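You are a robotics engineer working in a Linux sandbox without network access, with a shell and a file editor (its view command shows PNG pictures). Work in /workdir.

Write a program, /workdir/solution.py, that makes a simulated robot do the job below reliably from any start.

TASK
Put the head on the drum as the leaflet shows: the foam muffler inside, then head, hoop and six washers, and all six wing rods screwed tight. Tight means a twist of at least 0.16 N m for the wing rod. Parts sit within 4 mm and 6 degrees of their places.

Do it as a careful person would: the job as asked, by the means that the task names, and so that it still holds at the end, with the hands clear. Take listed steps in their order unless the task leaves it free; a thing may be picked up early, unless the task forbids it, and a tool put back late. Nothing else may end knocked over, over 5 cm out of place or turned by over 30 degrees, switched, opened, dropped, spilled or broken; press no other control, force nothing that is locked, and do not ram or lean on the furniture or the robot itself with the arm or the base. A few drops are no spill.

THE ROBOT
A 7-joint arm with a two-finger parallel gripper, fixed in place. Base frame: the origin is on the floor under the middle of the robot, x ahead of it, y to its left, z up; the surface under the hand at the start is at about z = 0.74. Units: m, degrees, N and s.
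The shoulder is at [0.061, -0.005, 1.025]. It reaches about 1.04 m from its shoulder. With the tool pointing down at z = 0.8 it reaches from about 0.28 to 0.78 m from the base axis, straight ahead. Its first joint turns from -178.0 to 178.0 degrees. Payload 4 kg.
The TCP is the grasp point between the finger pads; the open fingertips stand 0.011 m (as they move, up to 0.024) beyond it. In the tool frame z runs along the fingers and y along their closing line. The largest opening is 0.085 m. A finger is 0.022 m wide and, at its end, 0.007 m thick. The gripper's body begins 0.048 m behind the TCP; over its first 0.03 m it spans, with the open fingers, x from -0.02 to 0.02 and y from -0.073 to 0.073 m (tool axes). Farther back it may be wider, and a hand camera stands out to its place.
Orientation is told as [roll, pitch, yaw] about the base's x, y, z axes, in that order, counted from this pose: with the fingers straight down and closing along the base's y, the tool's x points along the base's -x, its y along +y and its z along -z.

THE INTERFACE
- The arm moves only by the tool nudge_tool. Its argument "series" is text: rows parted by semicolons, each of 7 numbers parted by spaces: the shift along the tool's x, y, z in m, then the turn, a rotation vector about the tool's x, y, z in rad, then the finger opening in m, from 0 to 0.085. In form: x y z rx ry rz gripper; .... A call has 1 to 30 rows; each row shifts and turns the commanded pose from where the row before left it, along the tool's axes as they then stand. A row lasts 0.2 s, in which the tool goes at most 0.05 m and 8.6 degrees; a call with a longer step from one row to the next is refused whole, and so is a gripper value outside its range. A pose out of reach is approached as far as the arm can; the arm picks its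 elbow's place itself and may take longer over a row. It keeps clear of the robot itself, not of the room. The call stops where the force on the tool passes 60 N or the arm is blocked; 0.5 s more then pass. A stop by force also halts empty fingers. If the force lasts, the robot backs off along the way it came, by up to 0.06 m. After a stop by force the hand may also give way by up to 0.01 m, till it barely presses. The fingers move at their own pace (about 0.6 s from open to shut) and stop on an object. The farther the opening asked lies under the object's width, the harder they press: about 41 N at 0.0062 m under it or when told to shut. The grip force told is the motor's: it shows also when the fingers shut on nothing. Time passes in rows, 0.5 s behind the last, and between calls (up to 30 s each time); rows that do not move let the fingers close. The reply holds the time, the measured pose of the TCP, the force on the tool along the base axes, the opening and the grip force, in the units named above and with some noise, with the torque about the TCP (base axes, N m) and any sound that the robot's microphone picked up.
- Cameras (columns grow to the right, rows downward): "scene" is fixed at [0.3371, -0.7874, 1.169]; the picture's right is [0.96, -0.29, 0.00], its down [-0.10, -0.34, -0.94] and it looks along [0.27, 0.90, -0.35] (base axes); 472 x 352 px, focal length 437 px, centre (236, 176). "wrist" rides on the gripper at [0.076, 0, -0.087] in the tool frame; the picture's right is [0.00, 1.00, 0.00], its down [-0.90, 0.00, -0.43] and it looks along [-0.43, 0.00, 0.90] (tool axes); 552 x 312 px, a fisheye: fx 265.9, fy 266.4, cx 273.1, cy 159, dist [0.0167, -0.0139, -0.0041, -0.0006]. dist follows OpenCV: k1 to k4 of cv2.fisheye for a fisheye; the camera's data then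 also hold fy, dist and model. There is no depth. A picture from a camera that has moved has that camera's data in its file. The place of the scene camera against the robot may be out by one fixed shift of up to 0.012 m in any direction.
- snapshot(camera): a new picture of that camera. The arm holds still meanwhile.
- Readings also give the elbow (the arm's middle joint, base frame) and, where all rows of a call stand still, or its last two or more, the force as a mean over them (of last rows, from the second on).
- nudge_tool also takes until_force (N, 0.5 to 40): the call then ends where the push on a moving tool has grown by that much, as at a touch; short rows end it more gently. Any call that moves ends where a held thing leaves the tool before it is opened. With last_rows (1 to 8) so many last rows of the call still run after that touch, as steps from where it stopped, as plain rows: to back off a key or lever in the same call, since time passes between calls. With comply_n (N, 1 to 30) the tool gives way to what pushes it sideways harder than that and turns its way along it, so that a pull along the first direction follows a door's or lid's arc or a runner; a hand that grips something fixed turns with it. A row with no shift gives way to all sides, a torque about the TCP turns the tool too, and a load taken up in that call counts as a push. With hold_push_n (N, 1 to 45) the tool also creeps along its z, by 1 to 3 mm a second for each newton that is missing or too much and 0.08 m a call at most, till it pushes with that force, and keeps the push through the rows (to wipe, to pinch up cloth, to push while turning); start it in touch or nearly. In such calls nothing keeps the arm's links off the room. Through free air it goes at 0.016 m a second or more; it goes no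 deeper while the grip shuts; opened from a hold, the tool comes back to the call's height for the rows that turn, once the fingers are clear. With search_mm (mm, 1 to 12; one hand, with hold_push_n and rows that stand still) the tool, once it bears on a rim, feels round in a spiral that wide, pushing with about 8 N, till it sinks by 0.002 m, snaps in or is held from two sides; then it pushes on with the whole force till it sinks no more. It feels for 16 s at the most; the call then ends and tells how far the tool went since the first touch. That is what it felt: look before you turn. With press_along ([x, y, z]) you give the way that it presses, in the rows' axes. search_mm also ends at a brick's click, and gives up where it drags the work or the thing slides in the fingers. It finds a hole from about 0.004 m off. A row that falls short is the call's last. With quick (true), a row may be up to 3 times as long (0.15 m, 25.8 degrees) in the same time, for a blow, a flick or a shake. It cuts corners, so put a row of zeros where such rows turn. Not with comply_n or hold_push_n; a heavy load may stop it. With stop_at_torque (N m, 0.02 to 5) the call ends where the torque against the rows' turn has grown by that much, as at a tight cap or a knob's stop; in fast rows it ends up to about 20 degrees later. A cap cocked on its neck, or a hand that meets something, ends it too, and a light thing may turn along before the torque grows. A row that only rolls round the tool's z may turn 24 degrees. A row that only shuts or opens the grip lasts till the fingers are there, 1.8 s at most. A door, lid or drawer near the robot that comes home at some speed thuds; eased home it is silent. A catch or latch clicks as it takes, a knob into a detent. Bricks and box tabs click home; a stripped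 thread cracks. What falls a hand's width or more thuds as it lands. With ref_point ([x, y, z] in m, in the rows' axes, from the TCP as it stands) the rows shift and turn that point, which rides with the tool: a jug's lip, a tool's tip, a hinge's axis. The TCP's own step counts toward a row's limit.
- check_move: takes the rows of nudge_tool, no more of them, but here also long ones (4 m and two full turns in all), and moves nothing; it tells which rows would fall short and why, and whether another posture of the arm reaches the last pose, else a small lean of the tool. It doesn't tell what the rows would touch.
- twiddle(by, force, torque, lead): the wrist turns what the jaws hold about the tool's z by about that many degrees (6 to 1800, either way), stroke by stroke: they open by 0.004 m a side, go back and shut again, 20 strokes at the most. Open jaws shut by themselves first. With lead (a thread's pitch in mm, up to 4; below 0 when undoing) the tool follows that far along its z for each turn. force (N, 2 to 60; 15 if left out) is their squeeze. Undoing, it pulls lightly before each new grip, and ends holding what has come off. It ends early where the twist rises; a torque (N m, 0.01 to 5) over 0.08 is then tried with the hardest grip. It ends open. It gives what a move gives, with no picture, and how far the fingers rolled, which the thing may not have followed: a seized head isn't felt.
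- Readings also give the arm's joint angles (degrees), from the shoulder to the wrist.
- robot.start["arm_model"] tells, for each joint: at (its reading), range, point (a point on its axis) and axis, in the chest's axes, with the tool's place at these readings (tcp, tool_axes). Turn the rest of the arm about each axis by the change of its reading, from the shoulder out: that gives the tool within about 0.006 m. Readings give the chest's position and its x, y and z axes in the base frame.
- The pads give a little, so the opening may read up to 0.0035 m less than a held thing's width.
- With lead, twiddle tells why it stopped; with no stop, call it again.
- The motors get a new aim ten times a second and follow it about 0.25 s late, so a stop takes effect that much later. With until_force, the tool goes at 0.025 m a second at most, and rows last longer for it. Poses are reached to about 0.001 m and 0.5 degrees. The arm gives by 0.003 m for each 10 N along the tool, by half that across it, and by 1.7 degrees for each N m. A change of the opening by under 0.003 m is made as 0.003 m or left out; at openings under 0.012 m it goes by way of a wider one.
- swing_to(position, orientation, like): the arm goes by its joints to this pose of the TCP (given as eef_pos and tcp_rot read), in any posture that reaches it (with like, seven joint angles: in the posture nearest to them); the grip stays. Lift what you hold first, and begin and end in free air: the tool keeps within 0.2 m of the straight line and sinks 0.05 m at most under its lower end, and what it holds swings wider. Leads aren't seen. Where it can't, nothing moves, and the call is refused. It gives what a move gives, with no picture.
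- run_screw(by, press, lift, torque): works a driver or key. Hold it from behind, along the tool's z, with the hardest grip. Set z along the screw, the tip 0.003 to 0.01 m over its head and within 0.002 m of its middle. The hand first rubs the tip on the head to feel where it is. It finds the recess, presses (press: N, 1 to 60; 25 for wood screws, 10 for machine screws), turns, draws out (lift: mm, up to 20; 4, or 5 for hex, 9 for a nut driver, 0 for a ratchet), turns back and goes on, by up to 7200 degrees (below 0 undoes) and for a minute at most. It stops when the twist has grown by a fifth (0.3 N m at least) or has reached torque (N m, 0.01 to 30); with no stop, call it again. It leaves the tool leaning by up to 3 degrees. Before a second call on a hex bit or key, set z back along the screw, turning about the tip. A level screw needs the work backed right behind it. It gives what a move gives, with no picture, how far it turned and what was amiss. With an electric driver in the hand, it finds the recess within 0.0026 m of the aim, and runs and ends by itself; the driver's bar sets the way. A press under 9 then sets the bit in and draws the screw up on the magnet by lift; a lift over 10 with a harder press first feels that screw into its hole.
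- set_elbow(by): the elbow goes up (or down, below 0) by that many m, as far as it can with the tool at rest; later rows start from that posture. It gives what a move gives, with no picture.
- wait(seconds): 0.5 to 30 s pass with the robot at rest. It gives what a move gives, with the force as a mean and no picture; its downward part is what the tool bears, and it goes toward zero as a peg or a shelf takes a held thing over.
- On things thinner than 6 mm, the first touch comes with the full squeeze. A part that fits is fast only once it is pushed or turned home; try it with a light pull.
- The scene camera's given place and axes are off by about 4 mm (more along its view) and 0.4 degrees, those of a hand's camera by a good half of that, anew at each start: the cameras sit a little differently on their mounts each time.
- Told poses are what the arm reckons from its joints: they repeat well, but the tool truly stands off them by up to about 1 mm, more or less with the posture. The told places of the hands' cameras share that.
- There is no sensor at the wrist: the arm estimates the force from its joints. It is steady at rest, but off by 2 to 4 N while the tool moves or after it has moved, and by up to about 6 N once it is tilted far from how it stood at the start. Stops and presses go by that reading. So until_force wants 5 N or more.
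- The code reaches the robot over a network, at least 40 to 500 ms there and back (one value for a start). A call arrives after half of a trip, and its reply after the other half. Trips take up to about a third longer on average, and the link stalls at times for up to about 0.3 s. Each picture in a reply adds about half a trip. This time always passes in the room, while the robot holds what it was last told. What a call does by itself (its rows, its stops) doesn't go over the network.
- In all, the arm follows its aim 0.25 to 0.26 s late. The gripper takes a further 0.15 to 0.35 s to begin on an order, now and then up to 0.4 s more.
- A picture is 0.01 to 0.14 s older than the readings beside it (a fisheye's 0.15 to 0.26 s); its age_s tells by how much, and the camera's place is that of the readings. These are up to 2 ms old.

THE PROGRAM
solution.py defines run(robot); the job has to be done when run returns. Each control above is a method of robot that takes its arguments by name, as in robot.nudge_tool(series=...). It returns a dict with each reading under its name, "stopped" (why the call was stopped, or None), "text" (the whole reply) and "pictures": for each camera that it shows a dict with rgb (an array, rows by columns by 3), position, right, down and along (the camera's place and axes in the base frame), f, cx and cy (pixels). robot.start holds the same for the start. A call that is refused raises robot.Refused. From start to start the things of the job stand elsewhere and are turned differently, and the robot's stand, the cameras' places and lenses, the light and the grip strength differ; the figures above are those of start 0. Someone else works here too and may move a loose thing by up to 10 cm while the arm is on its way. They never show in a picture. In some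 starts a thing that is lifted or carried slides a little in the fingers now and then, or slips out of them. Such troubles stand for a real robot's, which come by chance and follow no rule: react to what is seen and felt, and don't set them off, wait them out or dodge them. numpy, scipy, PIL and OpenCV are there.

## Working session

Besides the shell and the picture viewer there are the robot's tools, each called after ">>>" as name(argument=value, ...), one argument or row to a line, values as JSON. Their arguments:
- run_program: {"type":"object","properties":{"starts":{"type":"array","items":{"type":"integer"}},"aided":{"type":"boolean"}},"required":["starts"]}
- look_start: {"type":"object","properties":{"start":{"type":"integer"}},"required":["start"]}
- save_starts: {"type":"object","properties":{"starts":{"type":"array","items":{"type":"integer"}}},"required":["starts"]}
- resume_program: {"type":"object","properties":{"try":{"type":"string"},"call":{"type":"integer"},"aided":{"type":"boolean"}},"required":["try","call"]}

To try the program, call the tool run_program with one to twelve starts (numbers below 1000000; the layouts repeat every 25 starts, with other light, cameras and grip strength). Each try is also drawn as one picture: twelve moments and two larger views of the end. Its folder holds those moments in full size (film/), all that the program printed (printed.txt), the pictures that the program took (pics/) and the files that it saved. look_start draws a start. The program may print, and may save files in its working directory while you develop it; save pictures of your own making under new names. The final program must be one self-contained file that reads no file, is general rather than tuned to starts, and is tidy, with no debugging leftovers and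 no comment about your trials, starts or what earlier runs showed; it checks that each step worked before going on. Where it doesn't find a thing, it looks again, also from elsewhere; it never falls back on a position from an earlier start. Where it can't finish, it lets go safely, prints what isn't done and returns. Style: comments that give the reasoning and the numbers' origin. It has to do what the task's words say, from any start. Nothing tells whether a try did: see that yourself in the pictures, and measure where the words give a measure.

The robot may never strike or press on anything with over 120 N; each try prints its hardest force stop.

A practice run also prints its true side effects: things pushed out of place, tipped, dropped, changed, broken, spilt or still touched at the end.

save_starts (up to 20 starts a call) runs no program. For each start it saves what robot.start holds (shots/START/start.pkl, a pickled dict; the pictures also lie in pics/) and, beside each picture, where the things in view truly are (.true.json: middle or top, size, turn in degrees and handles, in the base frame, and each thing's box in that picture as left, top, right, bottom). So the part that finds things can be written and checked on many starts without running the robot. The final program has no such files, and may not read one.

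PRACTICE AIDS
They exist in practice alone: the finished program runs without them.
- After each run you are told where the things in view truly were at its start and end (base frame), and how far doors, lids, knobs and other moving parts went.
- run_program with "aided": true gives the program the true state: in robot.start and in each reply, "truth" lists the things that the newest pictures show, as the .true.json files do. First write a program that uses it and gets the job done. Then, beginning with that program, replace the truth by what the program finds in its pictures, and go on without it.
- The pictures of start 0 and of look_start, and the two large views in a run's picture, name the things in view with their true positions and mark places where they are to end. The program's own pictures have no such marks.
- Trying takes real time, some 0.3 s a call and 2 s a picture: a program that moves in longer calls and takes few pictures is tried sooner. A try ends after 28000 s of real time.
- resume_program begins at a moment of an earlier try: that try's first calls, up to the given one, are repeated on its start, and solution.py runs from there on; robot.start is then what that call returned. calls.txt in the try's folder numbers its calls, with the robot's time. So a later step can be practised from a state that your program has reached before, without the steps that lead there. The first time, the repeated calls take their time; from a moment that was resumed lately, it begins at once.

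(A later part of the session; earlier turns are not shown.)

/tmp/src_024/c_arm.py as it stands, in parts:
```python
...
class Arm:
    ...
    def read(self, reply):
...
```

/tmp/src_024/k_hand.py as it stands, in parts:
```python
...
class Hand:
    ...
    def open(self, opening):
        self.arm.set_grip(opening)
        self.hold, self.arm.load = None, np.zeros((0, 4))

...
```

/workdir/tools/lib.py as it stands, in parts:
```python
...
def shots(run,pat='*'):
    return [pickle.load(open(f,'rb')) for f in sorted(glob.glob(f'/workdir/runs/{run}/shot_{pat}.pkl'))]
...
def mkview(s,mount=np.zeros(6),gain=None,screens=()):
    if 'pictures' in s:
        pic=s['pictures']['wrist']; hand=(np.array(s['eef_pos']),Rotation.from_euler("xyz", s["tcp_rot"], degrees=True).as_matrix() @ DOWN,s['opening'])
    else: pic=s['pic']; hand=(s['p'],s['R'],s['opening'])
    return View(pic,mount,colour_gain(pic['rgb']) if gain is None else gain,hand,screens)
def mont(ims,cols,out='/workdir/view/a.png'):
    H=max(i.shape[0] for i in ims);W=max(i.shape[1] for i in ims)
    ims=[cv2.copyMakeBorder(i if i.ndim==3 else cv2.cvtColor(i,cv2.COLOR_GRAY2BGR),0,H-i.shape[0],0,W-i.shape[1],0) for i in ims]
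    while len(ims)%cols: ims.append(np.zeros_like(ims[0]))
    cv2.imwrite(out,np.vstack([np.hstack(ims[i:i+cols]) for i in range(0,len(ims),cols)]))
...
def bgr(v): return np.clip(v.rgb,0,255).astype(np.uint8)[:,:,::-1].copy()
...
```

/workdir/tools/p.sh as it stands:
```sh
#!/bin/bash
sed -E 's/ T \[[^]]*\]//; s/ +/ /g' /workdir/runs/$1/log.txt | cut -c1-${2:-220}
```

```bash
cd /workdir; tools/p.sh 025_start126 200 | head -9;  for s in 126 127 140; do echo "## $s"; tools/p.sh 025_start$s 330 | sed -n '/===== hoop t/,$p' | grep -vE "SWING|down floor| round " | sed -E 's/ err \[[^]]*\] F/ F/; s/ q \[[^]]*\]//' | cut -c1-175; done;  tools/p.sh 025_start137 330 | sed -n '/===== head t/,$p' | sed -E 's/ err \[[^]]*\] F/ F/' | cut -c1-200 | head -40
```

```text
layout 1
elbow 0.3 [ 54. 19. 1. 78. -0. 83. 127.] [ 54. 19. 1. 78. -0. 83. 127.] dt 1.4 [0. 0. 0.] [0.1449, 0.1061, 1.4229] clock: 1.4
eef_pos: [0.3278, 0.3592, 1.0747]
tcp_rot: [0.2, 0.1, 0.0]
wrist_force: [0.0, 0.0, 0.0]
ft_torque: [0.0, 0.0, 0.0]
opening: 0.0852
grasp_fo
[ 17.4 61.3 -114.9 77.4 64. 117.5 175.6]
## 126
===== hoop t 208.5 cpu 11
 located hoop shot 19 [ 0.0251 -0.2955 0.768 ] true-model [-0.9 -0.3 0. ] tilt 0/0.0 yaw -0.2 | free 0.90 [0.2 0. 1.5] tilt 0.4
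hoop miss 298.0
 shut | p [ 0.5914 -0.3338 0.7861] F [-0.9 -2.3 0.6] op 0.0072 19.8 t 226.4 
 lifted | p [ 0.5908 -0.3333 0.9062] F [-0.9 -1.4 -3.8] op 0.0072 19.9 t 229.2 
 in hand shot 20 hoop true-model [ 0.5 0.1 -2.3] tilt 4/2.9 yaw -0.6
 hoop down | p [ 0.6311 -0.0926 0.8575] F [-0.8 -0.4 -2.1] op 0.0072 19.6 t 239.6 STOP stopped in row 4: the force on the tool changed by as much as was aske 
 located hoop shot 22 [-0.0273 -0.0021 0.8341] true-model [-0.5 -0.5 -1.1] tilt 3/3.6 yaw -0.0 | free 0.77 [0.1 0.1 0. ] tilt 3.7
hoop miss 2.8
 shut | p [ 0.6317 -0.09 0.8682] F [-0.6 -0.4 -0.2] op 0.0029 15.8 t 274.0 
 hoop down | p [ 0.6308 -0.0892 0.869 ] F [ 0.5 -1.5 0.3] op 0.0029 15.9 t 278.7 STOP stopped in row 3: the force on the tool changed by as much as was aske 
 located hoop shot 24 [-0.0274 -0.0017 0.834 ] true-model [-0.4 -0.9 -1. ] tilt 4/3.7 yaw -0.1 | free 0.79 [0. 0. 0.] tilt 3.7
hoop miss 3.0
 shut | p [ 0.6309 -0.0892 0.8683] F [-0.9 -2.3 0.8] op 0.0029 15.1 t 311.4 
 hoop down | p [ 0.6308 -0.0895 0.8684] F [-0.7 -1.8 0.6] op 0.0029 15.6 t 316.2 STOP stopped in row 4: the force on the tool changed by as much as was aske 
 located hoop shot 26 [-0.0277 -0.0017 0.8337] true-model [-0. -0.9 -0.7] tilt 4/3.5 yaw -0.1 | free 0.76 [ 0. 0. -0.] tilt 3.6
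hoop miss 2.9
 shut | p [ 0.6315 -0.089 0.8681] F [-0.4 -2.4 0.7] op 0.0029 16.3 t 350.3 
 hoop down | p [ 0.6311 -0.0894 0.8684] F [-1.1 -0.6 -1. ] op 0.0029 15.7 t 354.9 STOP stopped in row 4: the force on the tool changed by as much as was aske 
 located hoop shot 28 [-0.0277 -0.0016 0.8338] true-model [-0.1 -1. -0.8] tilt 4/3.8 yaw -0.1 | free 0.75 [0. 0.1 0.1] tilt 3.9
hoop miss 3.1
 shut | p [ 0.6312 -0.089 0.8682] F [ 0.1 -1.3 0.8] op 0.0029 15.6 t 384.5 
 hoop down | p [ 0.6308 -0.0896 0.8679] F [ 0.2 -0.9 1.5] op 0.0029 15.5 t 389.2 STOP stopped in row 4: the force on the tool changed by as much as was aske 
 located hoop shot 30 [-0.0274 -0.0019 0.8337] true-model [-0.3 -0.7 -0.7] tilt 4/3.6 yaw 0.2 | free 0.79 [0. 0.1 0. ] tilt 3.7
hoop miss 3.5
 shut | p [ 0.6308 -0.0889 0.8676] F [-0.1 -1.3 0.6] op 0.0029 15.8 t 419.6 
 hoop down | p [ 0.631 -0.0888 0.8683] F [-1.2 -0.8 0.6] op 0.0029 15.8 t 424.3 STOP stopped in row 4: the force on the tool changed by as much as was aske 
 located hoop shot 32 [-0.0271 -0.0012 0.8337] true-model [-0.7 -0.4 -0.7] tilt 4/4.1 yaw 0.0 | free 0.76 [0. 0. 0.] tilt 4.2
hoop miss 3.9
 shut | p [ 0.6311 -0.088 0.8687] F [ 0.1 -1.1 0.4] op 0.0029 16.2 t 455.0 
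 hoop down | p [ 0.6311 -0.089 0.8687] F [ 0. -0.1 -0.3] op 0.0029 15.8 t 459.3 STOP stopped in row 3: the force on the tool changed by as much as was aske 
 located hoop shot 34 [-0.0278 -0.0013 0.8336] true-model [-1. -0.3 -0.6] tilt 4/4.2 yaw -0.3 | free 0.78 [ 0.1 0. -0. ] tilt 4.3
hoop miss 2.9
 shut | p [ 0.6299 -0.0879 0.87 ] F [-0.1 -2.5 0.3] op 0.0029 16.0 t 492.5 
 hoop down | p [ 0.6302 -0.089 0.8703] F [-0.3 -1.4 0. ] op 0.0029 16.1 t 496.8 STOP stopped in row 4: the force on the tool changed by as much as was aske 
Traceback (most recent call last):
 File "solution.py", line 2426, in run
 step('hoop'); big.hoop_on()
 ~~~~~~~~~~~^^
 File "solution.py", line 1988, in hoop_on
 raise Failed("the hoop is not on the head")
<run_path>.Failed: the hoop is not on the head

===== FAILED t 500.6 cpu 100
## 127
===== hoop t 152.9 cpu 8
 located hoop shot 17 [ 0.0253 -0.2949 0.768 ] true-model [ 0. -0.1 0. ] tilt 0/0.0 yaw 0.0 | free 0.90 [ 0.1 -0. 0.8] tilt 0.2
hoop miss 301.5
 shut | p [ 0.6827 -0.123 0.7862] F [ 2.6 -1.5 2.4] op 0.0072 21.4 t 171.5 
 lifted | p [ 0.6825 -0.1229 0.9067] F [ 1.4 -1.3 -2.7] op 0.0072 21.6 t 174.3 
 in hand shot 18 hoop true-model [-0.3 0.1 -2.6] tilt 4/3.1 yaw -0.7
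 hoop down | p [0.6199 0.1663 0.8575] F [ 2.2 -3.3 -1.6] op 0.0072 21.6 t 184.2 STOP stopped in row 5: the force on the tool changed by as much as was aske 
 located hoop shot 20 [-0.0356 -0.0042 0.8337] true-model [ 1. -0.7 -0.7] tilt 3/3.3 yaw -0.3 | free 0.81 [-0. -0.1 -0. ] tilt 3.3
hoop miss 2.5
 shut | p [0.6195 0.1631 0.8681] F [ 0.3 -0.3 2.1] op 0.0028 18.1 t 217.5 
 hoop down | p [0.6202 0.1618 0.87 ] F [ 0.1 -2. 2.4] op 0.0032 17.9 t 222.0 STOP stopped in row 3: the force on the tool changed by as much as was aske 
 located hoop shot 22 [-0.0349 -0.0057 0.8331] true-model [ 0.3 -0.2 -1.1] tilt 5/4.9 yaw -0.2 | free 0.82 [-0. -0.1 -0. ] tilt 4.9
hoop miss 3.7
 shut | p [0.6201 0.1612 0.8704] F [ 0.8 -1. 1.7] op 0.0028 17.6 t 254.7 
 hoop down | p [0.6202 0.162 0.8706] F [0.7 0.2 3.1] op 0.0032 17.9 t 259.2 STOP stopped in row 4: the force on the tool changed by as much as was aske 
 located hoop shot 24 [-0.0347 -0.0055 0.8331] true-model [ 0.1 -0.4 -1.1] tilt 5/4.8 yaw -0.1 | free 0.81 [ 0. -0. -0.] tilt 4.8
hoop miss 3.7
 shut | p [0.6213 0.1614 0.8698] F [ 1.8 -0.2 2. ] op 0.0028 17.6 t 291.3 
 hoop down | p [0.6206 0.1621 0.8698] F [-0.6 -2. 2.1] op 0.0032 18.3 t 295.9 STOP stopped in row 4: the force on the tool changed by as much as was aske 
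 located hoop shot 26 [-0.0352 -0.0054 0.8331] true-model [ 0.6 -0.5 -1.1] tilt 5/4.7 yaw -0.4 | free 0.85 [ 0. -0.1 -0. ] tilt 4.8
hoop miss 3.1
 shut | p [0.6208 0.1615 0.87 ] F [ 1. -1.2 0.8] op 0.0028 17.5 t 328.3 
 hoop down | p [0.6203 0.1621 0.87 ] F [ 0.4 -0.8 1.4] op 0.0032 17.7 t 332.8 STOP stopped in row 4: the force on the tool changed by as much as was aske 
 located hoop shot 28 [-0.0348 -0.005 0.8331] true-model [ 0.2 -0.9 -1.1] tilt 5/4.8 yaw 0.3 | free 0.83 [-0. -0.1 -0. ] tilt 4.8
hoop miss 2.3
 shut | p [0.6203 0.1616 0.8701] F [ 1.6 -3.2 2. ] op 0.0028 17.2 t 365.1 
 hoop down | p [0.6205 0.1624 0.8702] F [ 1.4 -1.2 1.8] op 0.0032 18.2 t 369.6 STOP stopped in row 4: the force on the tool changed by as much as was aske 
 located hoop shot 30 [-0.0348 -0.005 0.8334] true-model [ 0.2 0.1 -1.4] tilt 5/4.8 yaw -0.2 | free 0.84 [-0. -0.1 -0. ] tilt 4.9
hoop miss 3.2
 shut | p [0.6209 0.1615 0.8705] F [ 3.4 -0.4 3.3] op 0.0028 17.9 t 400.0 
 hoop down | p [0.6205 0.1623 0.8703] F [ 1.2 -2.3 1.8] op 0.0032 18.5 t 404.7 STOP stopped in row 4: the force on the tool changed by as much as was aske 
 located hoop shot 32 [-0.0348 -0.0051 0.8332] true-model [ 0.2 0.2 -1.1] tilt 5/4.9 yaw -0.4 | free 0.84 [-0. -0. -0.] tilt 4.9
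hoop miss 2.7
 shut | p [0.6206 0.1611 0.8703] F [ 1.8 -0.2 3.3] op 0.0028 17.5 t 433.6 
 hoop down | p [0.6207 0.1624 0.8703] F [-1. -1.1 1.8] op 0.0032 17.9 t 438.1 STOP stopped in row 3: the force on the tool changed by as much as was aske 
Traceback (most recent call last):
 File "solution.py", line 2426, in run
 step('hoop'); big.hoop_on()
 ~~~~~~~~~~~^^
 File "solution.py", line 1988, in hoop_on
 raise Failed("the hoop is not on the head")
<run_path>.Failed: the hoop is not on the head

===== FAILED t 442.0 cpu 97
## 140
===== hoop t 164.6 cpu 7
 located hoop shot 17 [ 0.0246 -0.295 0.768 ] true-model [-0.5 -0.1 0. ] tilt 0/0.0 yaw -0.0 | free 0.89 [ 0.1 -0.1 0.6] tilt 0.3
hoop miss 305.7
 shut | p [ 0.6834 -0.023 0.7863] F [-1. 0.1 0.8] op 0.0072 41.8 t 184.4 
 lifted | p [ 0.6836 -0.024 0.9064] F [-0.3 -1.8 -3.4] op 0.0072 42.1 t 187.4 
 in hand shot 18 hoop true-model [ 0.1 -0.2 -0.9] tilt 4/2.9 yaw 0.1
 hoop down | p [0.5961 0.2582 0.8566] F [ 0. -2.3 -1.4] op 0.0072 41.8 t 198.2 STOP stopped in row 5: the force on the tool changed by as much as was aske 
 located hoop shot 20 [-0.0521 -0.0119 0.8332] true-model [-0.5 -0.1 -0.2] tilt 3/2.9 yaw 0.0 | free 0.75 [ 0. -0.1 -0. ] tilt 3.0
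hoop miss 0.4
 shut | p [0.5963 0.2551 0.8666] F [-1.2 -0.6 1.1] op 0.0027 37.7 t 232.3 
 hoop down | p [0.5963 0.2558 0.8658] F [-0.4 -2.5 -0.8] op 0.0027 37.5 t 237.4 STOP stopped in row 5: the force on the tool changed by as much as was aske 
 located hoop shot 22 [-0.0523 -0.0122 0.833 ] true-model [-0.3 0.2 -1. ] tilt 3/2.9 yaw -0.1 | free 0.81 [-0. -0. -0.] tilt 2.9
hoop miss 0.8
 shut | p [0.5955 0.2557 0.866 ] F [-1.2 -1.1 -0.2] op 0.0027 38.0 t 271.1 
 hoop down | p [0.5962 0.2557 0.8659] F [-1.2 -3.5 -0.2] op 0.0027 37.0 t 276.4 STOP stopped in row 4: the force on the tool changed by as much as was aske 
 located hoop shot 24 [-0.0521 -0.0115 0.8331] true-model [-0.5 -0.4 -1.1] tilt 3/2.7 yaw -0.2 | free 0.75 [-0. -0.1 -0. ] tilt 2.8
hoop miss 1.1
 shut | p [0.5963 0.2558 0.8665] F [-1.5 -2.5 0.2] op 0.0027 37.4 t 310.9 
 hoop down | p [0.596 0.2557 0.8664] F [-1.5 -3.6 -1.1] op 0.0027 36.9 t 316.2 STOP stopped in row 4: the force on the tool changed by as much as was aske 
 located hoop shot 26 [-0.0519 -0.0115 0.8329] true-model [-0.7 -0.5 -0.8] tilt 3/2.7 yaw -0.5 | free 0.81 [ 0. 0. -0.] tilt 2.7
hoop miss 1.8
 shut | p [0.5953 0.2557 0.8658] F [-4.3 -3.8 1.4] op 0.0027 37.2 t 351.7 
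 hoop down | p [0.5961 0.2559 0.8656] F [-1.5 -3.6 -1.5] op 0.0027 37.8 t 357.1 STOP stopped in row 5: the force on the tool changed by as much as was aske 
 located hoop shot 28 [-0.0517 -0.0112 0.8329] true-model [-0.9 -0.7 -0.9] tilt 3/2.7 yaw -0.2 | free 0.76 [ 0. -0.1 -0. ] tilt 2.7
hoop miss 1.5
 shut | p [0.5961 0.2562 0.8658] F [ 1.5 -3.8 1.3] op 0.0027 37.7 t 388.8 
 hoop down | p [0.5959 0.2561 0.8657] F [-0.7 -4.6 -0.2] op 0.0027 37.7 t 394.1 STOP stopped in row 5: the force on the tool changed by as much as was aske 
 located hoop shot 30 [-0.0517 -0.0109 0.8329] true-model [-0.9 -1.1 -0.9] tilt 3/2.5 yaw -0.4 | free 0.78 [ 0. -0.1 -0. ] tilt 2.6
hoop miss 2.3
 shut | p [0.5953 0.2562 0.8657] F [ 0. -2.6 -1.6] op 0.0027 37.7 t 425.9 
 hoop down | p [0.5957 0.2565 0.8656] F [-1.5 -6.8 -1.1] op 0.0027 37.7 t 431.5 STOP stopped in row 5: the force on the tool changed by as much as was aske 
 located hoop shot 32 [-0.0538 -0.0106 0.828 ] true-model [ 1.2 -0.5 4. ] tilt 3/0.0 yaw -0.7 | free 0.55 [ 0.6 -0.1 -0.3] tilt 1.6
hoop miss 3.4
===== spoil t 445.3 cpu 81
 shut | p [0.6169 0.0494 0.8567] F [ 0.2 -3.8 -1. ] op 0.0033 37.4 t 455.0 
spoilt by [-0.0012 0.0105 -0. ] 3.469380623372743
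===== hoop again t 461.7 cpu 81
 located hoop shot 34 [-0.054 0.0016 0.8414] true-model [-0.5 -0.6 -0.4] tilt 3/3.0 yaw 0.1 | free 0.76 [ 0. 0. -0.1] tilt 3.0
hoop miss 21.9
 shut | p [0.6227 0.0651 0.8756] F [-1.2 -3.3 0.3] op 0.0027 37.4 t 489.3 
 hoop down | p [0.6177 0.048 0.8569] F [-1.7 0.1 1.6] op 0.0036 37.2 t 497.1 STOP stopped in row 9: the force on the tool changed by as much as was aske 
 located hoop shot 36 [-0.052 -0.011 0.8324] true-model [-0.6 -0. -0.4] tilt 2/2.4 yaw -0.2 | free 0.79 [ 0. -0. -0.] tilt 2.5
hoop miss 2.3
 shut | p [0.5971 0.2569 0.865 ] F [ 0.7 -1.4 0.7] op 0.0027 37.9 t 533.3 
 hoop down | p [0.5959 0.2568 0.8654] F [-0.3 -2.4 1. ] op 0.0027 38.3 t 538.8 STOP stopped in row 4: the force on the tool changed by as much as was aske 
 located hoop shot 38 [-0.0526 -0.0107 0.8326] true-model [-1. -0.3 -0.6] tilt 2/2.6 yaw -0.3 | free 0.76 [-0. -0. -0.1] tilt 2.6
hoop miss 1.8
 shut | p [0.5946 0.2566 0.8655] F [ 0.5 -0.9 1.1] op 0.0027 37.1 t 576.3 
 hoop down | p [0.5957 0.2568 0.8656] F [-0.5 -3. -1.5] op 0.0027 37.0 t 581.9 STOP stopped in row 5: the force on the tool changed by as much as was aske 
 located hoop shot 40 [-0.0519 -0.0104 0.8326] true-model [-0.7 -0.5 -0.6] tilt 2/2.5 yaw -0.1 | free 0.79 [-0. -0. -0.] tilt 2.5
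hoop miss 1.8
 shut | p [0.5956 0.2571 0.8655] F [-0.6 -2.6 -0.1] op 0.0027 37.7 t 616.2 
 hoop down | p [0.5956 0.2571 0.8656] F [ 0. -2.1 -1.6] op 0.0027 37.4 t 622.1 STOP stopped in row 5: the force on the tool changed by as much as was aske 
 located hoop shot 42 [-0.0526 -0.0107 0.8326] true-model [-1. -0.3 -0.6] tilt 3/2.6 yaw 0.2 | free 0.79 [-0. -0. -0.] tilt 2.6
hoop miss 1.4
 shut | p [0.5962 0.2571 0.8653] F [-2.2 -1.3 1.7] op 0.0027 37.7 t 655.8 
 hoop down | p [0.5954 0.2571 0.8653] F [-0.3 -1.2 1.2] op 0.0027 37.7 t 661.5 STOP stopped in row 5: the force on the tool changed by as much as was aske 
 located hoop shot 44 [-0.0521 -0.0101 0.8326] true-model [-0.5 -0.9 -0.6] tilt 3/2.4 yaw -0.5 | free 0.74 [-0. -0. -0.] tilt 2.5
hoop miss 2.9
 shut | p [0.5954 0.257 0.8652] F [-2. -0.4 -0.7] op 0.0027 37.2 t 696.0 
 hoop down | p [0.5958 0.2571 0.8651] F [-1. -2.2 -2.3] op 0.0027 37.5 t 701.7 STOP stopped in row 5: the force on the tool changed by as much as was aske 
 located hoop shot 46 [-0.0524 -0.0109 0.8327] true-model [-0.2 -0.1 -0.7] tilt 3/2.7 yaw -0.3 | free 0.78 [ 0. -0. -0.] tilt 2.7
hoop miss 1.7
 shut | p [0.5946 0.2563 0.8658] F [-2. -0.5 0. ] op 0.0027 37.5 t 734.8 
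 hoop down | p [0.5958 0.2571 0.8661] F [-1.6 -1.4 -0.5] op 0.0027 37.5 t 740.3 STOP stopped in row 5: the force on the tool changed by as much as was aske 
 located hoop shot 48 [-0.0521 -0.0105 0.8328] true-model [-0.5 -0.5 -0.8] tilt 3/2.6 yaw -0.2 | free 0.79 [-0. -0. -0.] tilt 2.6
hoop miss 2.0
 shut | p [0.5958 0.257 0.8665] F [-1.3 -2.1 2.3] op 0.0027 37.6 t 775.9 
 hoop down | p [0.5958 0.257 0.8667] F [-1.8 -3.5 -0.2] op 0.0027 38.1 t 781.3 STOP stopped in row 5: the force on the tool changed by as much as was aske 
Traceback (most recent call last):
 File "solution.py", line 2434, in run
 step('hoop again'); big.hoop_on()
 ~~~~~~~~~~~^^
 File "solution.py", line 1988, in hoop_on
 raise Failed("the hoop is not on the head")
<run_path>.Failed: the hoop is not on the head

===== FAILED t 785.0 cpu 186
===== head t 39.8 cpu 2
 round 0.91 [0.6806 0.1599 0.8 ] -0.08 tilt 0.0
 located head shot 5 [0.0223 0.295 0.8 ] true-model [-0.6 0.1 0.5] tilt 0/0.0 yaw 0.1 | free 0.91 [ 0.2 -0. -0.8] tilt 0.7
PLAN head az -60 dip 23 to 30
 down floor 0.0245 off [ 0.0006 -0.0007 0.0006] | p [0.6229 0.2604 0.8015] F [-2.4 -0.9 1.1] op 0.036 0.0 q [ 61 80 31 51 32 80 -32] t 60.5 
 shut | p [0.6224 0.2608 0.8011] F [0.4 0.2 0.7] op 0.018 20.6 q [ 61 80 31 51 32 80 -32] t 61.6 
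 lifted | p [0.6224 0.2612 0.931 ] F [-0.3 0.3 -1.9] op 0.0136 21.2 q [ 62 68 32 54 34 84 -24] t 64.6 
MISHAP there is no way to a place t 66.3
 round 0.92 [0.6837 0.1551 0.8 ] 0.0 tilt 0.0
 located head shot 7 [0.0255 0.2901 0.8 ] true-model [-0.7 -0.1 0.5] tilt 0/0.0 yaw -0.0 | free 0.92 [ 0.2 -0. -0.4] tilt 0.6
PLAN head az -60 dip 23 to 30
 down floor 0.0243 off [-0.0003 0. -0.0008] | p [0.625 0.2562 0.8001] F [-1.1 0.4 -1.4] op 0.0364 0.1 q [ 61 79 29 52 34 80 -33] t 101.5 
 shut | p [0.625 0.2562 0.8008] F [-1.3 -1.9 1.7] op 0.0176 20.5 q [ 61 79 29 52 34 80 -33] t 102.7 
 lifted | p [0.6248 0.2564 0.9308] F [-1.2 -0.2 -2.7] op 0.0136 21.2 q [ 62 67 31 55 36 84 -25] t 105.6 
MISHAP there is no way to a place t 107.4
 round 0.91 [0.6875 0.1495 0.8 ] 0.05 tilt 0.0
 located head shot 9 [0.0292 0.2846 0.8 ] true-model [-0.5 -0.5 0.5] tilt 0/0.0 yaw -0.0 | free 0.91 [ 0.2 -0. -0.7] tilt 0.6
PLAN head az -64 dip 23 to 30
 down floor 0.0178 off [0.0004 0.0006 0.0001] | p [0.6366 0.255 0.801 ] F [-0.3 -0.7 1.7] op 0.036 0.0 q [ 56 82 27 42 34 87 -31] t 141.1 
 shut | p [0.6362 0.2548 0.8012] F [-2.1 -0.4 0.4] op 0.0176 20.6 q [ 57 83 27 41 34 88 -31] t 142.3 
 lifted | p [0.6364 0.255 0.9313] F [-1.8 -0.5 0.2] op 0.0136 20.8 q [ 57 70 28 45 36 92 -22] t 145.2 
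MISHAP there is no way to a place t 147.0
 round 0.91 [0.691 0.1448 0.8 ] 0.06 tilt 0.0
 located head shot 11 [0.0328 0.2798 0.8 ] true-model [-1. -0.8 0.5] tilt 0/0.0 yaw 0.9 | free 0.91 [ 0.3 -0.1 -0.4] tilt 0.6
PLAN head az -60 dip 23 to 30
 down floor 0.0125 off [-0.0004 0.0001 -0.0001] | p [0.6321 0.2459 0.8008] F [-1.2 1.4 -0.2] op 0.0356 0.0 q [ 58 78 25 53 38 80 -35] t 180.8 
 shut | p [0.632 0.246 0.8012] F [-1.1 1.1 -0.2] op 0.0176 20.7 q [ 58 78 25 53 38 80 -35] t 182.0 
 lifted | p [0.6322 0.2461 0.9308] F [-1.8 -0.7 -1.9] op 0.0136 20.8 q [ 59 66 26 56 40 84 -26] t 184.9 
MISHAP there is no way to a place t 186.7
 round 0.91 [0.6932 0.1402 0.8 ] -0.01 tilt 0.0
 located head shot 13 [0.035 0.2753 0.8 ] true-model [-0.2 -0.2 0.5] tilt 0/0.0 yaw 1.0 | free 0.91 [ 0.1 -0. -0.6] tilt 0.4
PLAN head az -60 dip 23 to 30
 down floor 0.0086 off [-0.0003 -0.0001 -0.0003] | p [0.6346 0.2412 0.8006] F [-1.1 0.3 -1.1] op 0.0364 0.0 q [ 58 78 24 54 39 79 -35] t 220.2 
 shut | p [0.6345 0.241 0.8011] F [-0.2 0.2 -0.6] op 0.0176 21.0 q [ 58 78 24 54 40 79 -35] t 221.5 
 lifted | p [0.6346 0.2412 0.9309] F [-2.1 -1.1 -1.5] op 0.0136 21.0 q [ 58 65 25 56 41 84 -26] t 224.5 
MISHAP there is no way to a place t 226.2
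 round 0.91 [0.6969 0.1346 0.8 ] 0.01 tilt 0.0
 located head shot 15 [0.0387 0.2697 0.8 ] true-model [-0.9 -0.6 0.5] tilt 0/0.0 yaw -0.0 | free 0.91 [ 0.1 -0. -0.5] tilt 0.5
PLAN head az -60 dip 23 to 30
 down floor 0.0019 off [-0.0003 0. 0.0002] | p [0.6382 0.2357 0.8011] F [-0.2 -1.5 -1. ] op 0.0364 0.0 q [ 57 78 24 54 40 79 -35] t 259.5 
```

```bash
cd /workdir && cat > /tmp/v2.py <<'E'
exec(open('/workdir/tools/lib.py').read())
for run,ns in (('025_start126',(17,20,22,24,34)),('025_start127',(15,18,20,22)),('025_start140',(15,18,20,22))):
    for n in ns:
        s=shots(run,'%03d'%n)[0]
        print(run,n,'model shell',s['shell'][0],[(t['name'][5:],t['centre'],t['tilt']) for t in s['truth'] if t['name'] in ('drum shell','drum head','drum hoop')])
for r in (125,130,131,139,140,146,149):
    import subprocess
    L=open(f'/workdir/runs/024_start{r}/log.txt').read().split('===== hoop')[1].split('=====')[0]
    import re
    n=int(re.findall(r'located hoop shot (\d+)',L)[-1]); s=shots(f'024_start{r}','%03d'%n)[0]
    print(r,re.findall(r'hoop down \| p (\[[^]]*\])',L),s['shell'][0],[(t['name'][5:],t['centre'],t['tilt']) for t in s['truth'] if t['name'] in ('drum shell','drum head','drum hoop')])
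ims=[]
for run,n in (('025_start126',20),('025_start126',21),('025_start127',21),('025_start140',19)):
    s=shots(run,'%03d'%n)[0]; v=mkview(s,s['mount'],s['gain']); ims.append(cv2.resize(bgr(v),None,fx=1.5,fy=1.5))
mont(ims,2)
E
python3 /tmp/v2.py
```

```text
025_start126 17 model shell [0.6293 0.0125 0.812 ] [('head', [0.629, 0.013, 0.824], 0), ('hoop', [0.683, -0.28, 0.769], 0), ('shell', [0.629, 0.012, 0.791], 0)]
025_start126 20 model shell [0.6292 0.0122 0.812 ] [('head', [0.629, 0.013, 0.824], 0), ('hoop', [0.63, 0.015, 0.874], 4), ('shell', [0.629, 0.012, 0.791], 0)]
025_start126 22 model shell [0.6292 0.0122 0.812 ] [('head', [0.629, 0.01, 0.824], 0), ('hoop', [0.63, 0.013, 0.834], 3), ('shell', [0.629, 0.012, 0.791], 0)]
025_start126 24 model shell [0.6292 0.0122 0.812 ] [('head', [0.629, 0.01, 0.824], 0), ('hoop', [0.63, 0.013, 0.834], 4), ('shell', [0.629, 0.012, 0.791], 0)]
025_start126 34 model shell [0.6292 0.0122 0.812 ] [('head', [0.629, 0.01, 0.824], 0), ('hoop', [0.629, 0.014, 0.834], 4), ('shell', [0.629, 0.012, 0.791], 0)]
025_start127 15 model shell [0.6232 0.0617 0.812 ] [('head', [0.623, 0.062, 0.824], 0), ('hoop', [0.683, -0.23, 0.769], 0), ('shell', [0.624, 0.062, 0.791], 0)]
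025_start127 18 model shell [0.623  0.0616 0.812 ] [('head', [0.623, 0.062, 0.824], 0), ('hoop', [0.623, 0.059, 0.874], 4)]
025_start127 20 model shell [0.623  0.0616 0.812 ] [('head', [0.623, 0.063, 0.824], 0), ('hoop', [0.623, 0.06, 0.834], 3), ('shell', [0.624, 0.062, 0.791], 0)]
025_start127 22 model shell [0.623  0.0616 0.812 ] [('head', [0.623, 0.063, 0.824], 0), ('hoop', [0.623, 0.059, 0.833], 5), ('shell', [0.624, 0.062, 0.791], 0)]
025_start140 15 model shell [0.6061 0.1537 0.812 ] [('head', [0.605, 0.154, 0.824], 0), ('hoop', [0.683, -0.13, 0.769], 0), ('shell', [0.606, 0.153, 0.791], 0)]
025_start140 18 model shell [0.6062 0.1532 0.812 ] [('head', [0.605, 0.154, 0.824], 0), ('hoop', [0.607, 0.15, 0.875], 4), ('shell', [0.606, 0.153, 0.791], 0)]
025_start140 20 model shell [0.6062 0.1532 0.812 ] [('head', [0.606, 0.155, 0.824], 0), ('hoop', [0.606, 0.153, 0.834], 3), ('shell', [0.606, 0.153, 0.791], 0)]
025_start140 22 model shell [0.6062 0.1532 0.812 ] [('head', [0.605, 0.155, 0.824], 0), ('hoop', [0.606, 0.153, 0.833], 3), ('shell', [0.606, 0.153, 0.791], 0)]
125 ['[ 0.6265 -0.0504  0.8547]'] [0.6224 0.0569 0.812 ] [('head', [0.622, 0.056, 0.824], 0), ('hoop', [0.622, 0.057, 0.829], 0), ('shell', [0.623, 0.057, 0.791], 0)]
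130 ['[0.2715 0.5544 0.8547]'] [0.3557 0.4898 0.812 ] [('head', [0.355, 0.491, 0.824], 0), ('hoop', [0.355, 0.49, 0.829], 0), ('shell', [0.355, 0.491, 0.791], 0)]
131 ['[ 0.4304 -0.4305  0.8545]'] [ 0.5022 -0.3512  0.812 ] [('head', [0.502, -0.351, 0.824], 0), ('hoop', [0.502, -0.351, 0.829], 0), ('shell', [0.502, -0.351, 0.791], 0)]
139 ['[0.6252 0.0749 0.8545]'] [ 0.6227 -0.0324  0.812 ] [('head', [0.623, -0.032, 0.824], 0), ('hoop', [0.623, -0.034, 0.829], 0), ('shell', [0.623, -0.033, 0.791], 0)]
140 ['[0.5958 0.2595 0.8543]'] [0.6069 0.1528 0.812 ] [('head', [0.606, 0.153, 0.824], 0), ('hoop', [0.607, 0.152, 0.829], 0), ('shell', [0.607, 0.153, 0.791], 0)]
146 ['[0.5991 0.2629 0.8543]'] [0.6101 0.1569 0.812 ] [('head', [0.61, 0.158, 0.824], 0), ('hoop', [0.61, 0.158, 0.829], 0), ('shell', [0.61, 0.157, 0.791], 0)]
149 ['[ 0.6229 -0.0946  0.8548]'] [0.6218 0.0124 0.812 ] [('head', [0.622, 0.012, 0.824], 0), ('hoop', [0.622, 0.013, 0.829], 0), ('shell', [0.622, 0.012, 0.791], 0)]
```

View /workdir/view/a.png

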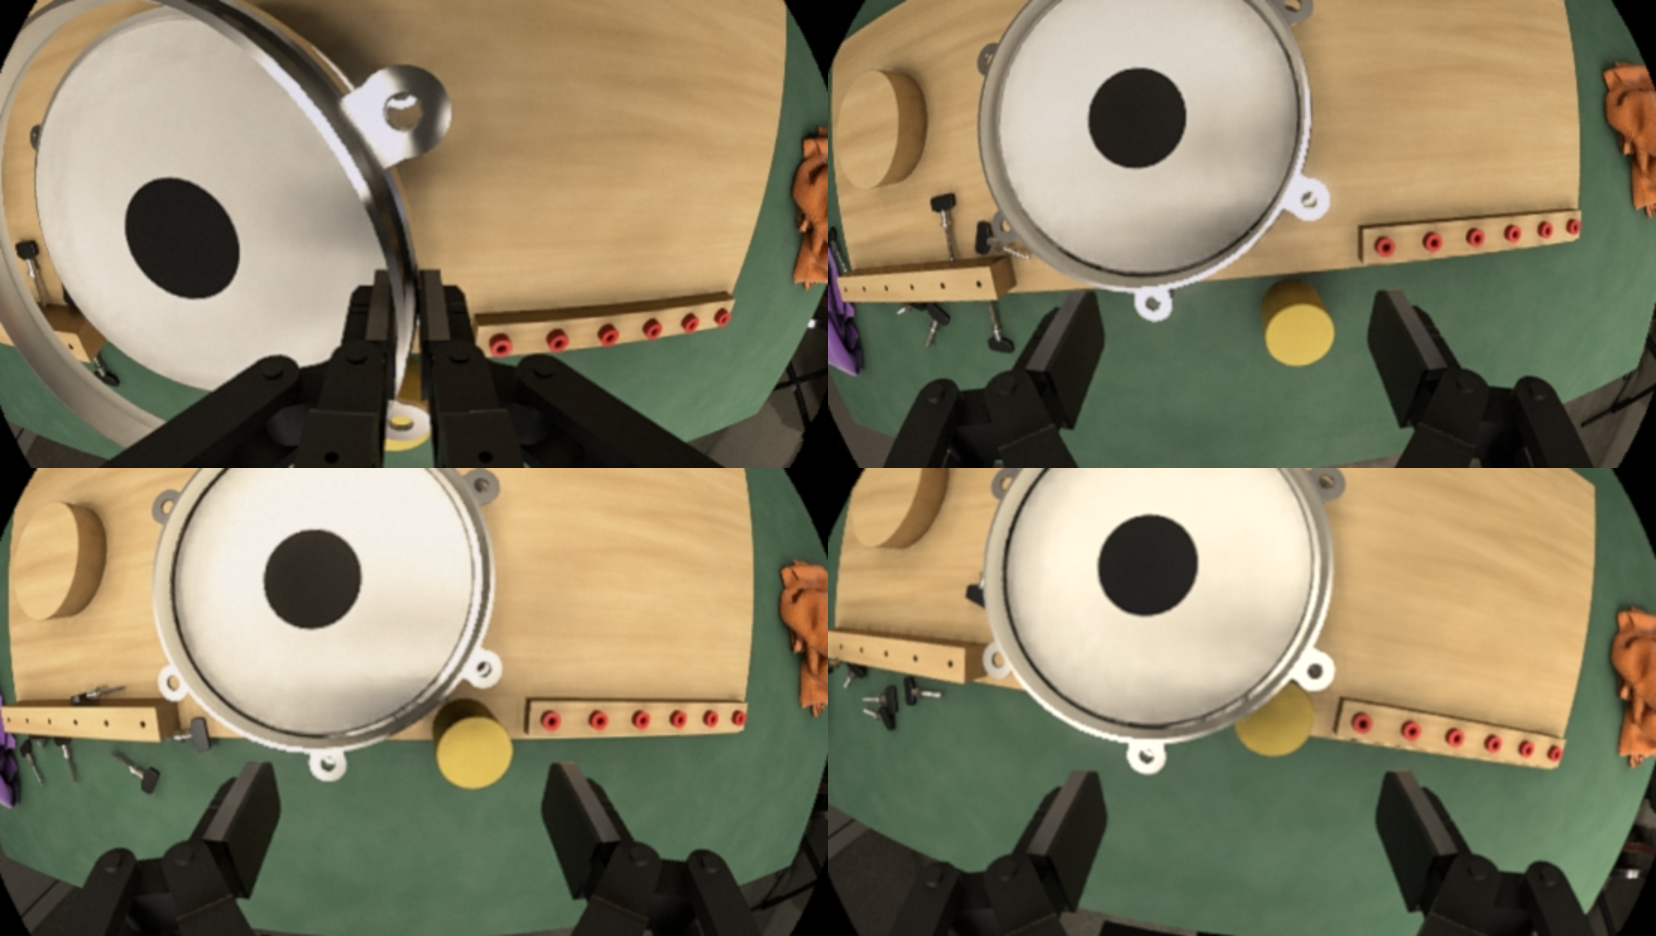

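```bash
cd /workdir && ls exp; grep -l -i hoop exp/e*.py; grep -n -i -A32 "hoop" exp/e10.py | head -70
```

```text
base.py
dev.py
e1.py
e10.py
e11.py
e12.py
e13.py
e14.py
e2.py
e3.py
e4.py
e5.py
e6.py
e7.py
e8.py
e9.py
hooks.py
j1.py
k1.py
r1.py
exp/e1.py
exp/e10.py
exp/e11.py
exp/e12.py
exp/e13.py
exp/e14.py
exp/e2.py
exp/e4.py
exp/e9.py
7:    a.shift(UP*0.14,step=0.015); st(a,'lift'); t=tr(a,'hoop')
8-    ax=np.cross(UP,heading(az))
9-    lean=t['tilt']-tilt
10:    R=turn(ax,lean)@R; a.move(a.aim_p,R,twist=4); st(a,'lean'); t=tr(a,'hoop')
11-    rel=np.array(t['centre'])-a.aim_p; LOG('rel',rel)
12-    c=at(D,0.83+0.104*np.sin(np.radians(t['tilt'])))-heading(az)*0.002
13-    p=c-rel
14:    a.move(at(p,a.aim_p[2]),step=0.03); a.move(p+UP*0.014,step=0.015); st(a,'near'); tr(a,'hoop')
15:    a.shift(-UP*0.03,step=0.003,until_force=7); st(a,'down'); tr(a,'hoop')
16:    a.set_grip(0.016); st(a,'open'); tr(a,'hoop'); a.shift(-R[:,2]*0.03,step=0.01); t=tr(a,'hoop'); tr(a,'head')
17-    a.grip=0.03
18-    a.travel(at(D,0.95)+[-0.04,0,0],tool(180),S); snap(a)
19-    # washer
20-    E=D+0.121*heading(180+t['yaw']+90)
21-    R=tool(180); Wp=np.array([0.566,-0.205,0.7725+tip_reach(0.016)])
22-    a.travel(Wp+UP*0.03,R,S); a.move(Wp,step=0.01); a.set_grip(0.012); st(a,'washer')
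23-    ez=t['foot_top_z'][0]+0.013
24-    a.shift(UP*0.03); p=at(E,ez+0.0025+tip_reach(0.016))
25-    a.travel(p+UP*0.03,R,S); a.move(p+UP*0.006,step=0.01); st(a); tr(a,'washer',p)
26-    a.shift(-UP*0.012,step=0.002,until_force=5); st(a,'washer down'); tr(a,'washer',p); a.set_grip(0.026); a.shift(UP*0.03); w=tr(a,'washer',p)
27-    # rod
28-    R=tool(90); a.grip=0.044; p=np.array([0.566,0.282,0.822-0.011+tip_reach(0.032)])
29-    a.travel(p+UP*0.03,R,S); a.move(p,step=0.01); a.set_grip(0); st(a,'rod'); a.shift(UP*0.05,step=0.015); tr(a,'rod',a.p)
30-    off=0.065-0.011+tip_reach(0.032)
31-    p=at(w['centre'],w['foot_top_z'][1]+off)
32-    a.travel(p+UP*0.03,tool(180),S); a.move(p+UP*0.004,step=0.01); st(a); tr(a,'rod',a.p)
33-    a.shift(-UP*0.04,step=0.003,until_force=5); st(a,'rod down'); tr(a,'rod',a.p); LOG('tip at',a.p[2]-off)
```

```bash
cd /workdir && head -24 exp/e12.py | cut -c1-210; head -22 exp/e13.py | cut -c1-210; ls runs | grep -E "^01[5-9]"; for r in runs/01[6-9]_*; do echo $r; grep -iE "hoop|down|open|pull|back" $r/log.txt | head -12 | cut -c1-170; done | head -70
```

```text
def run(robot):
    fix(robot); a=Arm(robot); k=variant('e12'); depth,back,flat=[(0.016,0.002,1),(0.016,0.003,0),(0.021,0.002,1),(0.021,0.003,0)][k%4]; LOG('VAR',depth,back,flat)
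    S=solids0(); M=np.array([0.507,-0.07,0.783])
    for op,z in [(0.048,0.783),(0.044,0.783),(0.040,0.783),(0.046,0.773)]:
        R=tool(200); M=at(M,z); a.grip=0.08
        a.travel(M+UP*0.07,R,S); a.move(M); a.set_grip(op); o=(a.opening,a.reply['grasp_force'])
        a.shift(UP*0.03); a.follow([(a.aim_p+[-0.1,0,0],R),(a.aim_p,R)]); t=[t for t in snap(a)['truth'] if 'muff' in t['name']][0]
        LOG('muff',op,z,o,(a.opening,a.reply['grasp_force']),np.array(t['centre'])-a.p,t['tilt'],a.stopped)
        a.move(M+UP*0.001); a.set_grip(0.08); a.shift(UP*0.07)
    D=at(quick_head(a),0); S=solids0(D)
    az=150; W=H0+0.1043*heading(az); R=tool(az+90,0,0); a.grip=0.024
    p=at(W,0.784-depth+tip_reach(0.003))
    a.travel(p+UP*0.03,R,S); a.move(p,step=0.01); a.set_grip(0); st(a,'wall')
    a.shift(UP*0.14,step=0.015); t=tr(a,'hoop')
    ax=np.cross(UP,heading(az)); lean=t['tilt']-3
    R=turn(ax,lean)@R; a.move(a.aim_p,R,twist=4); t=tr(a,'hoop')
    rel=np.array(t['centre'])-a.aim_p; LOG('rel',rel)
    c=at(D,0.829+0.104*np.sin(np.radians(t['tilt'])))-heading(az)*0.003
    p=c-rel
    a.move(at(p,a.aim_p[2]),step=0.03); a.move(p+UP*0.014,step=0.015); a.move(p,step=0.004); st(a,'down'); tr(a,'hoop')
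    a.shift(heading(az)*(0.003+back),step=0.002); st(a,'back'); tr(a,'hoop')
    a.shift(-UP*0.015,step=0.002,until_force=5); st(a,'down'); tr(a,'hoop')
    a.set_grip(0.016); a.shift(-R[:,2]*0.03,step=0.01); t=tr(a,'hoop'); tr(a,'head'); sh=tr(a,'shell')
    a.grip=0.03
def run(robot):
    fix(robot); a=Arm(robot); a.grip=0; st(a)
    def roll(deg,grip,dz=0,per=22.5):
        n=int(np.ceil(abs(deg)/per)); return [[0,0,dz/n,0,0,np.radians(deg)/n,grip]]*n
    def still(g): return [[0,0,0,0,0,0,g]]
    def tq(n=6):
        T=[]
        for i in range(n): a.rest(); T.append(a.reply['ft_torque'][2])
        return '%.2f +- %.2f'%(np.mean(T),np.std(T))
    for i in range(14):
        a.send(still(0.042)+roll(-180,0.042)+still(0.042)+still(0)); o=a.opening
        a.send(roll(180,0,0.0005),stop_at_torque=0.45); st(a,'stroke %d %s'%(i,o))
        if a.stopped: break
    LOG(a.stopped,'yaw %.1f'%a.reply['tcp_rot'][2],tq()); tr(a,'rod',a.p)
    for i in range(16):
        a.send(roll(3 if i<8 else 6,0,0.0,per=2)); s=a.reply.get('sound'); LOG(i,'yaw %.1f'%a.reply['tcp_rot'][2],tq(4),a.opening,a.reply['grasp_force'],a.force,a.stopped,s)
        if i%4==3: tr(a,'rod',a.p)
        if a.opening>0.02: break
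    a.set_grip(0.042); a.rest(); st(a); tr(a,'rod',a.p); tr(a,'washer',a.p); tr(a,'hoop'); tr(a,'shell')
015_start0
016_start0
016_start25
016_start50
016_start75
017_start50
018_start0
019_start0
runs/016_start0
pull p [0.501  0.0659 0.8161] err [5.2 0.9 0. ] rot 0.52 F [ 6.6  0.4 -0.7] T [-0.31, -0.21, -0.08] op 0.016 41.1 q [ 16.  31.   8. 116.  -7.  23.  -3.] t 102.6  
   T drum hoop [0.734, -0.23, 0.906] -90.0 1 [0.887, 0.924]
   T drum hoop [0.734, -0.23, 0.904] -90.0 3 [0.88, 0.927]
down p [0.5412 0.1171 0.8592] err [0.9 1.4 1.4] rot 0.30 F [0.7 1.7 0.8] T [-0.07, 0.23, -0.01] op 0.0072 41.1 q [10. 37. -4. 90.  2. 54. 45.] t 122.2  
   T drum hoop [0.633, 0.064, 0.835] -90.0 3 [0.812, 0.858]
back p [0.5358 0.1193 0.8577] err [-0.1  1.1 -0.1] rot 0.22 F [-0.2  1.6 -3.6] T [-0.07, -0.05, -0.09] op 0.0072 40.3 q [10. 37. -4. 91.  2. 53. 45.] t 123.6  
   T drum hoop [0.628, 0.066, 0.834] -90.0 3 [0.811, 0.857]
down p [0.5367 0.1195 0.8552] err [0. 0. 0.] rot 0.00 F [ 0.4  0.4 -2.1] T [0.02, -0.1, -0.04] op 0.0072 40.6 q [10. 37. -4. 92.  2. 53. 45.] t 125.4 STOP stopped in row 
   T drum hoop [0.628, 0.067, 0.832] -90.0 2 [0.812, 0.853]
   T drum hoop [0.628, 0.067, 0.829] -90.0 0 [0.814, 0.844]
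washer down p [0.5072 0.0669 0.8563] err [ 0.2 -0.1  0.9] rot 0.18 F [0.4 0.1 1. ] T [0.0, 0.08, 0.07] op 0.016 19.6 q [ 15.  32.  10. 102.  -7.  47.  -2.] t 143.6  
rod down p [0.5086 0.0656 0.8853] err [0. 0. 0.] rot 0.00 F [-0.4  0.7  0.4] T [-0.13, -0.14, -0.01] op 0.0068 40.6 q [ 29.  32.  31. 100. -19.  54. -80.] t 163.8 STOP st
runs/016_start25
pull p [0.5002 0.0668 0.8156] err [ 4.4  1.8 -0.5] rot 0.53 F [ 8.3  2.  -0.5] T [-0.08, 0.04, 0.0] op 0.0161 32.0 q [ 14.  31.   6. 116.  -4.  22.  -5.] t 99.0  
   T drum hoop [0.733, -0.228, 0.905] -89.0 2 [0.883, 0.926]
   T drum hoop [0.733, -0.228, 0.903] -89.0 3 [0.88, 0.926]
down p [0.5404 0.1164 0.8627] err [ 0.1  0.8 -1.1] rot 0.14 F [-0.4  0.1 -1.1] T [0.04, 0.27, 0.05] op 0.0032 28.0 q [ 9. 37. -7. 91.  4. 53. 43.] t 118.5  
   T drum hoop [0.63, 0.066, 0.834] -89.0 3 [0.811, 0.858]
back p [0.5361 0.1189 0.8631] err [ 0.2  0.8 -0.7] rot 0.14 F [ 0.3 -0.6 -3. ] T [0.2, 0.37, -0.01] op 0.0032 27.6 q [ 9. 36. -7. 92.  4. 53. 43.] t 119.8  
   T drum hoop [0.626, 0.068, 0.835] -89.0 3 [0.812, 0.858]
down p [0.5358 0.1193 0.8548] err [0. 0. 0.] rot 0.00 F [-0.3  0.3 -0.3] T [-0.18, -0.14, 0.22] op 0.0028 27.3 q [10. 37. -7. 93.  5. 51. 42.] t 122.1 STOP stopped in row
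   T drum hoop [0.626, 0.069, 0.83] -89.0 1 [0.813, 0.847]
   T drum hoop [0.626, 0.069, 0.829] -89.0 0 [0.814, 0.844]
washer down p [0.5059 0.066  0.8551] err [ 0.9 -0.9 -0.3] rot 0.07 F [ 0.3 -0.5  0.8] T [0.0, 0.03, 0.2] op 0.0161 12.4 q [ 13.  32.   6. 102.  -5.  47.  -4.] t 139.3  
rod down p [0.507  0.0674 0.8883] err [0. 0. 0.] rot 0.00 F [ 1.5 -1.   1.1] T [-0.19, -0.2, 0.26] op 0.0073 32.0 q [ 28.  31.  28. 100. -17.  54. -82.] t 159.9 STOP stop
runs/016_start50
pull p [0.5003 0.0657 0.8155] err [ 4.5  0.7 -0.6] rot 0.68 F [ 7.3 -0.6 -0.1] T [0.07, 0.0, -0.03] op 0.016 28.7 q [ 16.  31.   9. 116.  -9.  22.  -1.] t 103.9  
   T drum hoop [0.735, -0.231, 0.906] -90.0 1 [0.887, 0.926]
   T drum hoop [0.734, -0.23, 0.904] -90.0 3 [0.879, 0.928]
down p [0.5383 0.1188 0.8564] err [-1.   1.1 -1.4] rot 0.25 F [ 0.6 -0.2 -2.2] T [0.06, 0.28, 0.24] op 0.0072 29.0 q [11. 37. -3. 91.  1. 53. 46.] t 122.8  
   T drum hoop [0.63, 0.066, 0.834] -90.0 3 [0.811, 0.858]
back p [0.5343 0.1205 0.8563] err [ 0.2 -0.2 -1.5] rot 0.37 F [ 2.8 -1.5 -2.9] T [0.17, 0.36, 0.28] op 0.0072 28.7 q [11. 37. -3. 92.  1. 52. 46.] t 124.4  
   T drum hoop [0.626, 0.068, 0.834] -90.0 3 [0.811, 0.857]
down p [0.5344 0.1211 0.8547] err [0. 0. 0.] rot 0.00 F [ 1.7 -1.5 -1.2] T [0.06, 0.17, 0.27] op 0.0072 28.0 q [11. 37. -3. 92.  1. 52. 45.] t 125.9 STOP stopped in row 4
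   T drum hoop [0.626, 0.068, 0.833] -90.0 2 [0.811, 0.855]
   T drum hoop [0.627, 0.068, 0.829] -90.0 0 [0.814, 0.844]
washer down p [0.5062 0.0679 0.8558] err [ 0.2 -0.1  0.4] rot 0.20 F [ 2.4  0.  -1.2] T [-0.01, 0.37, 0.06] op 0.016 13.7 q [ 16.  32.  10. 102.  -8.  47.  -2.] t 142.5  
rod down p [0.5069 0.0668 0.8849] err [0. 0. 0.] rot 0.00 F [-0.4  0.5 -1. ] T [0.01, 0.06, 0.22] op 0.032 28.9 q [ 30.  32.  33. 100. -21.  54. -79.] t 162.4 STOP stoppe
runs/016_start75
pull p [0.5014 0.0642 0.8159] err [ 5.6 -0.8 -0.2] rot 0.70 F [ 8.2  0.3 -1.1] T [0.11, 0.06, 0.04] op 0.0159 41.9 q [ 10.  31.   1. 116.   3.  22. -12.] t 105.7  
   T drum hoop [0.734, -0.229, 0.905] -90.0 2 [0.885, 0.925]
   T drum hoop [0.733, -0.229, 0.904] -90.0 3 [0.881, 0.927]
down p [0.5415 0.1142 0.8638] err [1.2 0.5 1. ] rot 0.41 F [-1.9  0.5  2. ] T [0.02, 0.06, 0.08] op 0.0027 37.7 q [  4.  37. -14.  91.  10.  53.  39.] t 125.7  
   T drum hoop [0.633, 0.062, 0.838] -90.0 1 [0.819, 0.858]
back p [0.5362 0.1171 0.8613] err [ 1.1  0.4 -1.5] rot 0.14 F [-0.7 -0.6 -4.4] T [0.27, 0.21, -0.07] op 0.0032 37.7 q [  4.  37. -14.  92.  10.  53.  39.] t 127.3  
   T drum hoop [0.627, 0.065, 0.834] -90.0 3 [0.811, 0.857]
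down p [0.5357 0.117  0.8544] err [0. 0. 0.] rot 0.00 F [-0.9 -0.5 -2.3] T [0.06, -0.03, 0.08] op 0.0027 36.9 q [  5.  37. -14.  93.  10.  52.  38.] t 129.4 STOP stopped 
   T drum hoop [0.627, 0.065, 0.83] -90.0 1 [0.813, 0.847]
   T drum hoop [0.627, 0.065, 0.829] -90.0 0 [0.814, 0.844]
washer down p [0.5064 0.0648 0.8556] err [ 0.4 -0.2  0.2] rot 0.22 F [ 0.3 -0.1  0.4] T [-0.03, 0.12, 0.14] op 0.0159 16.9 q [  8.  32.  -0. 101.   0.  47.  -8.] t 147.9 
rod down p [0.5069 0.0636 0.8841] err [0. 0. 0.] rot 0.00 F [-3.7  0.2  1.5] T [0.04, -0.01, 0.01] op 0.0321 42.0 q [ 22.  30.  21. 100. -13.  52. -86.] t 170.3 STOP stop
runs/017_start50
clock: 222.4 | tcp_rot: [-0.6, 0.2, 90.1] | mean force: [0.95, 0.4, -2.03] | ft_torque: [0.0, 0.12, 0.14] | opening: 0.048 | grasp_force: 0.0 | fingers rolled: 720.0 | st
clock: 283.6 | tcp_rot: [-1.3, -0.2, 89.3] | mean force: [2.81, -0.41, -0.93] | ft_torque: [-0.04, 0.49, 0.26] | opening: 0.048 | grasp_force: 0.1 | fingers rolled: 720.0
clock: 355.6 | tcp_rot: [-0.2, 1.5, 170.5] | mean force: [0.66, -1.06, -0.94] | ft_torque: [-0.01, 0.06, 0.82] | opening: 0.0104 | grasp_force: 29.1 | fingers rolled: 684
clock: 367.0 | tcp_rot: [-0.4, 1.8, 166.5] | mean force: [0.69, -1.26, 0.5] | ft_torque: [0.24, 0.17, 0.14] | opening: 0.0164 | grasp_force: 0.0 | fingers rolled: 2.0 | s
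clock: 379.2 | tcp_rot: [-0.4, 2.0, 166.0] | mean force: [0.25, -0.63, -0.36] | ft_torque: [0.06, 0.14, 0.03] | opening: 0.0164 | grasp_force: 0.0 | fingers rolled: 2.0 |
   T drum hoop [0.628, 0.068, 0.829] -90.0 0 [0.814, 0.844]
runs/018_start0
   T drum hoop [0.628, 0.066, 0.829] -90.0 0 [0.814, 0.844]
runs/019_start0
   T drum hoop [0.627, 0.066, 0.829] -91.0 0 [0.814, 0.844]
```

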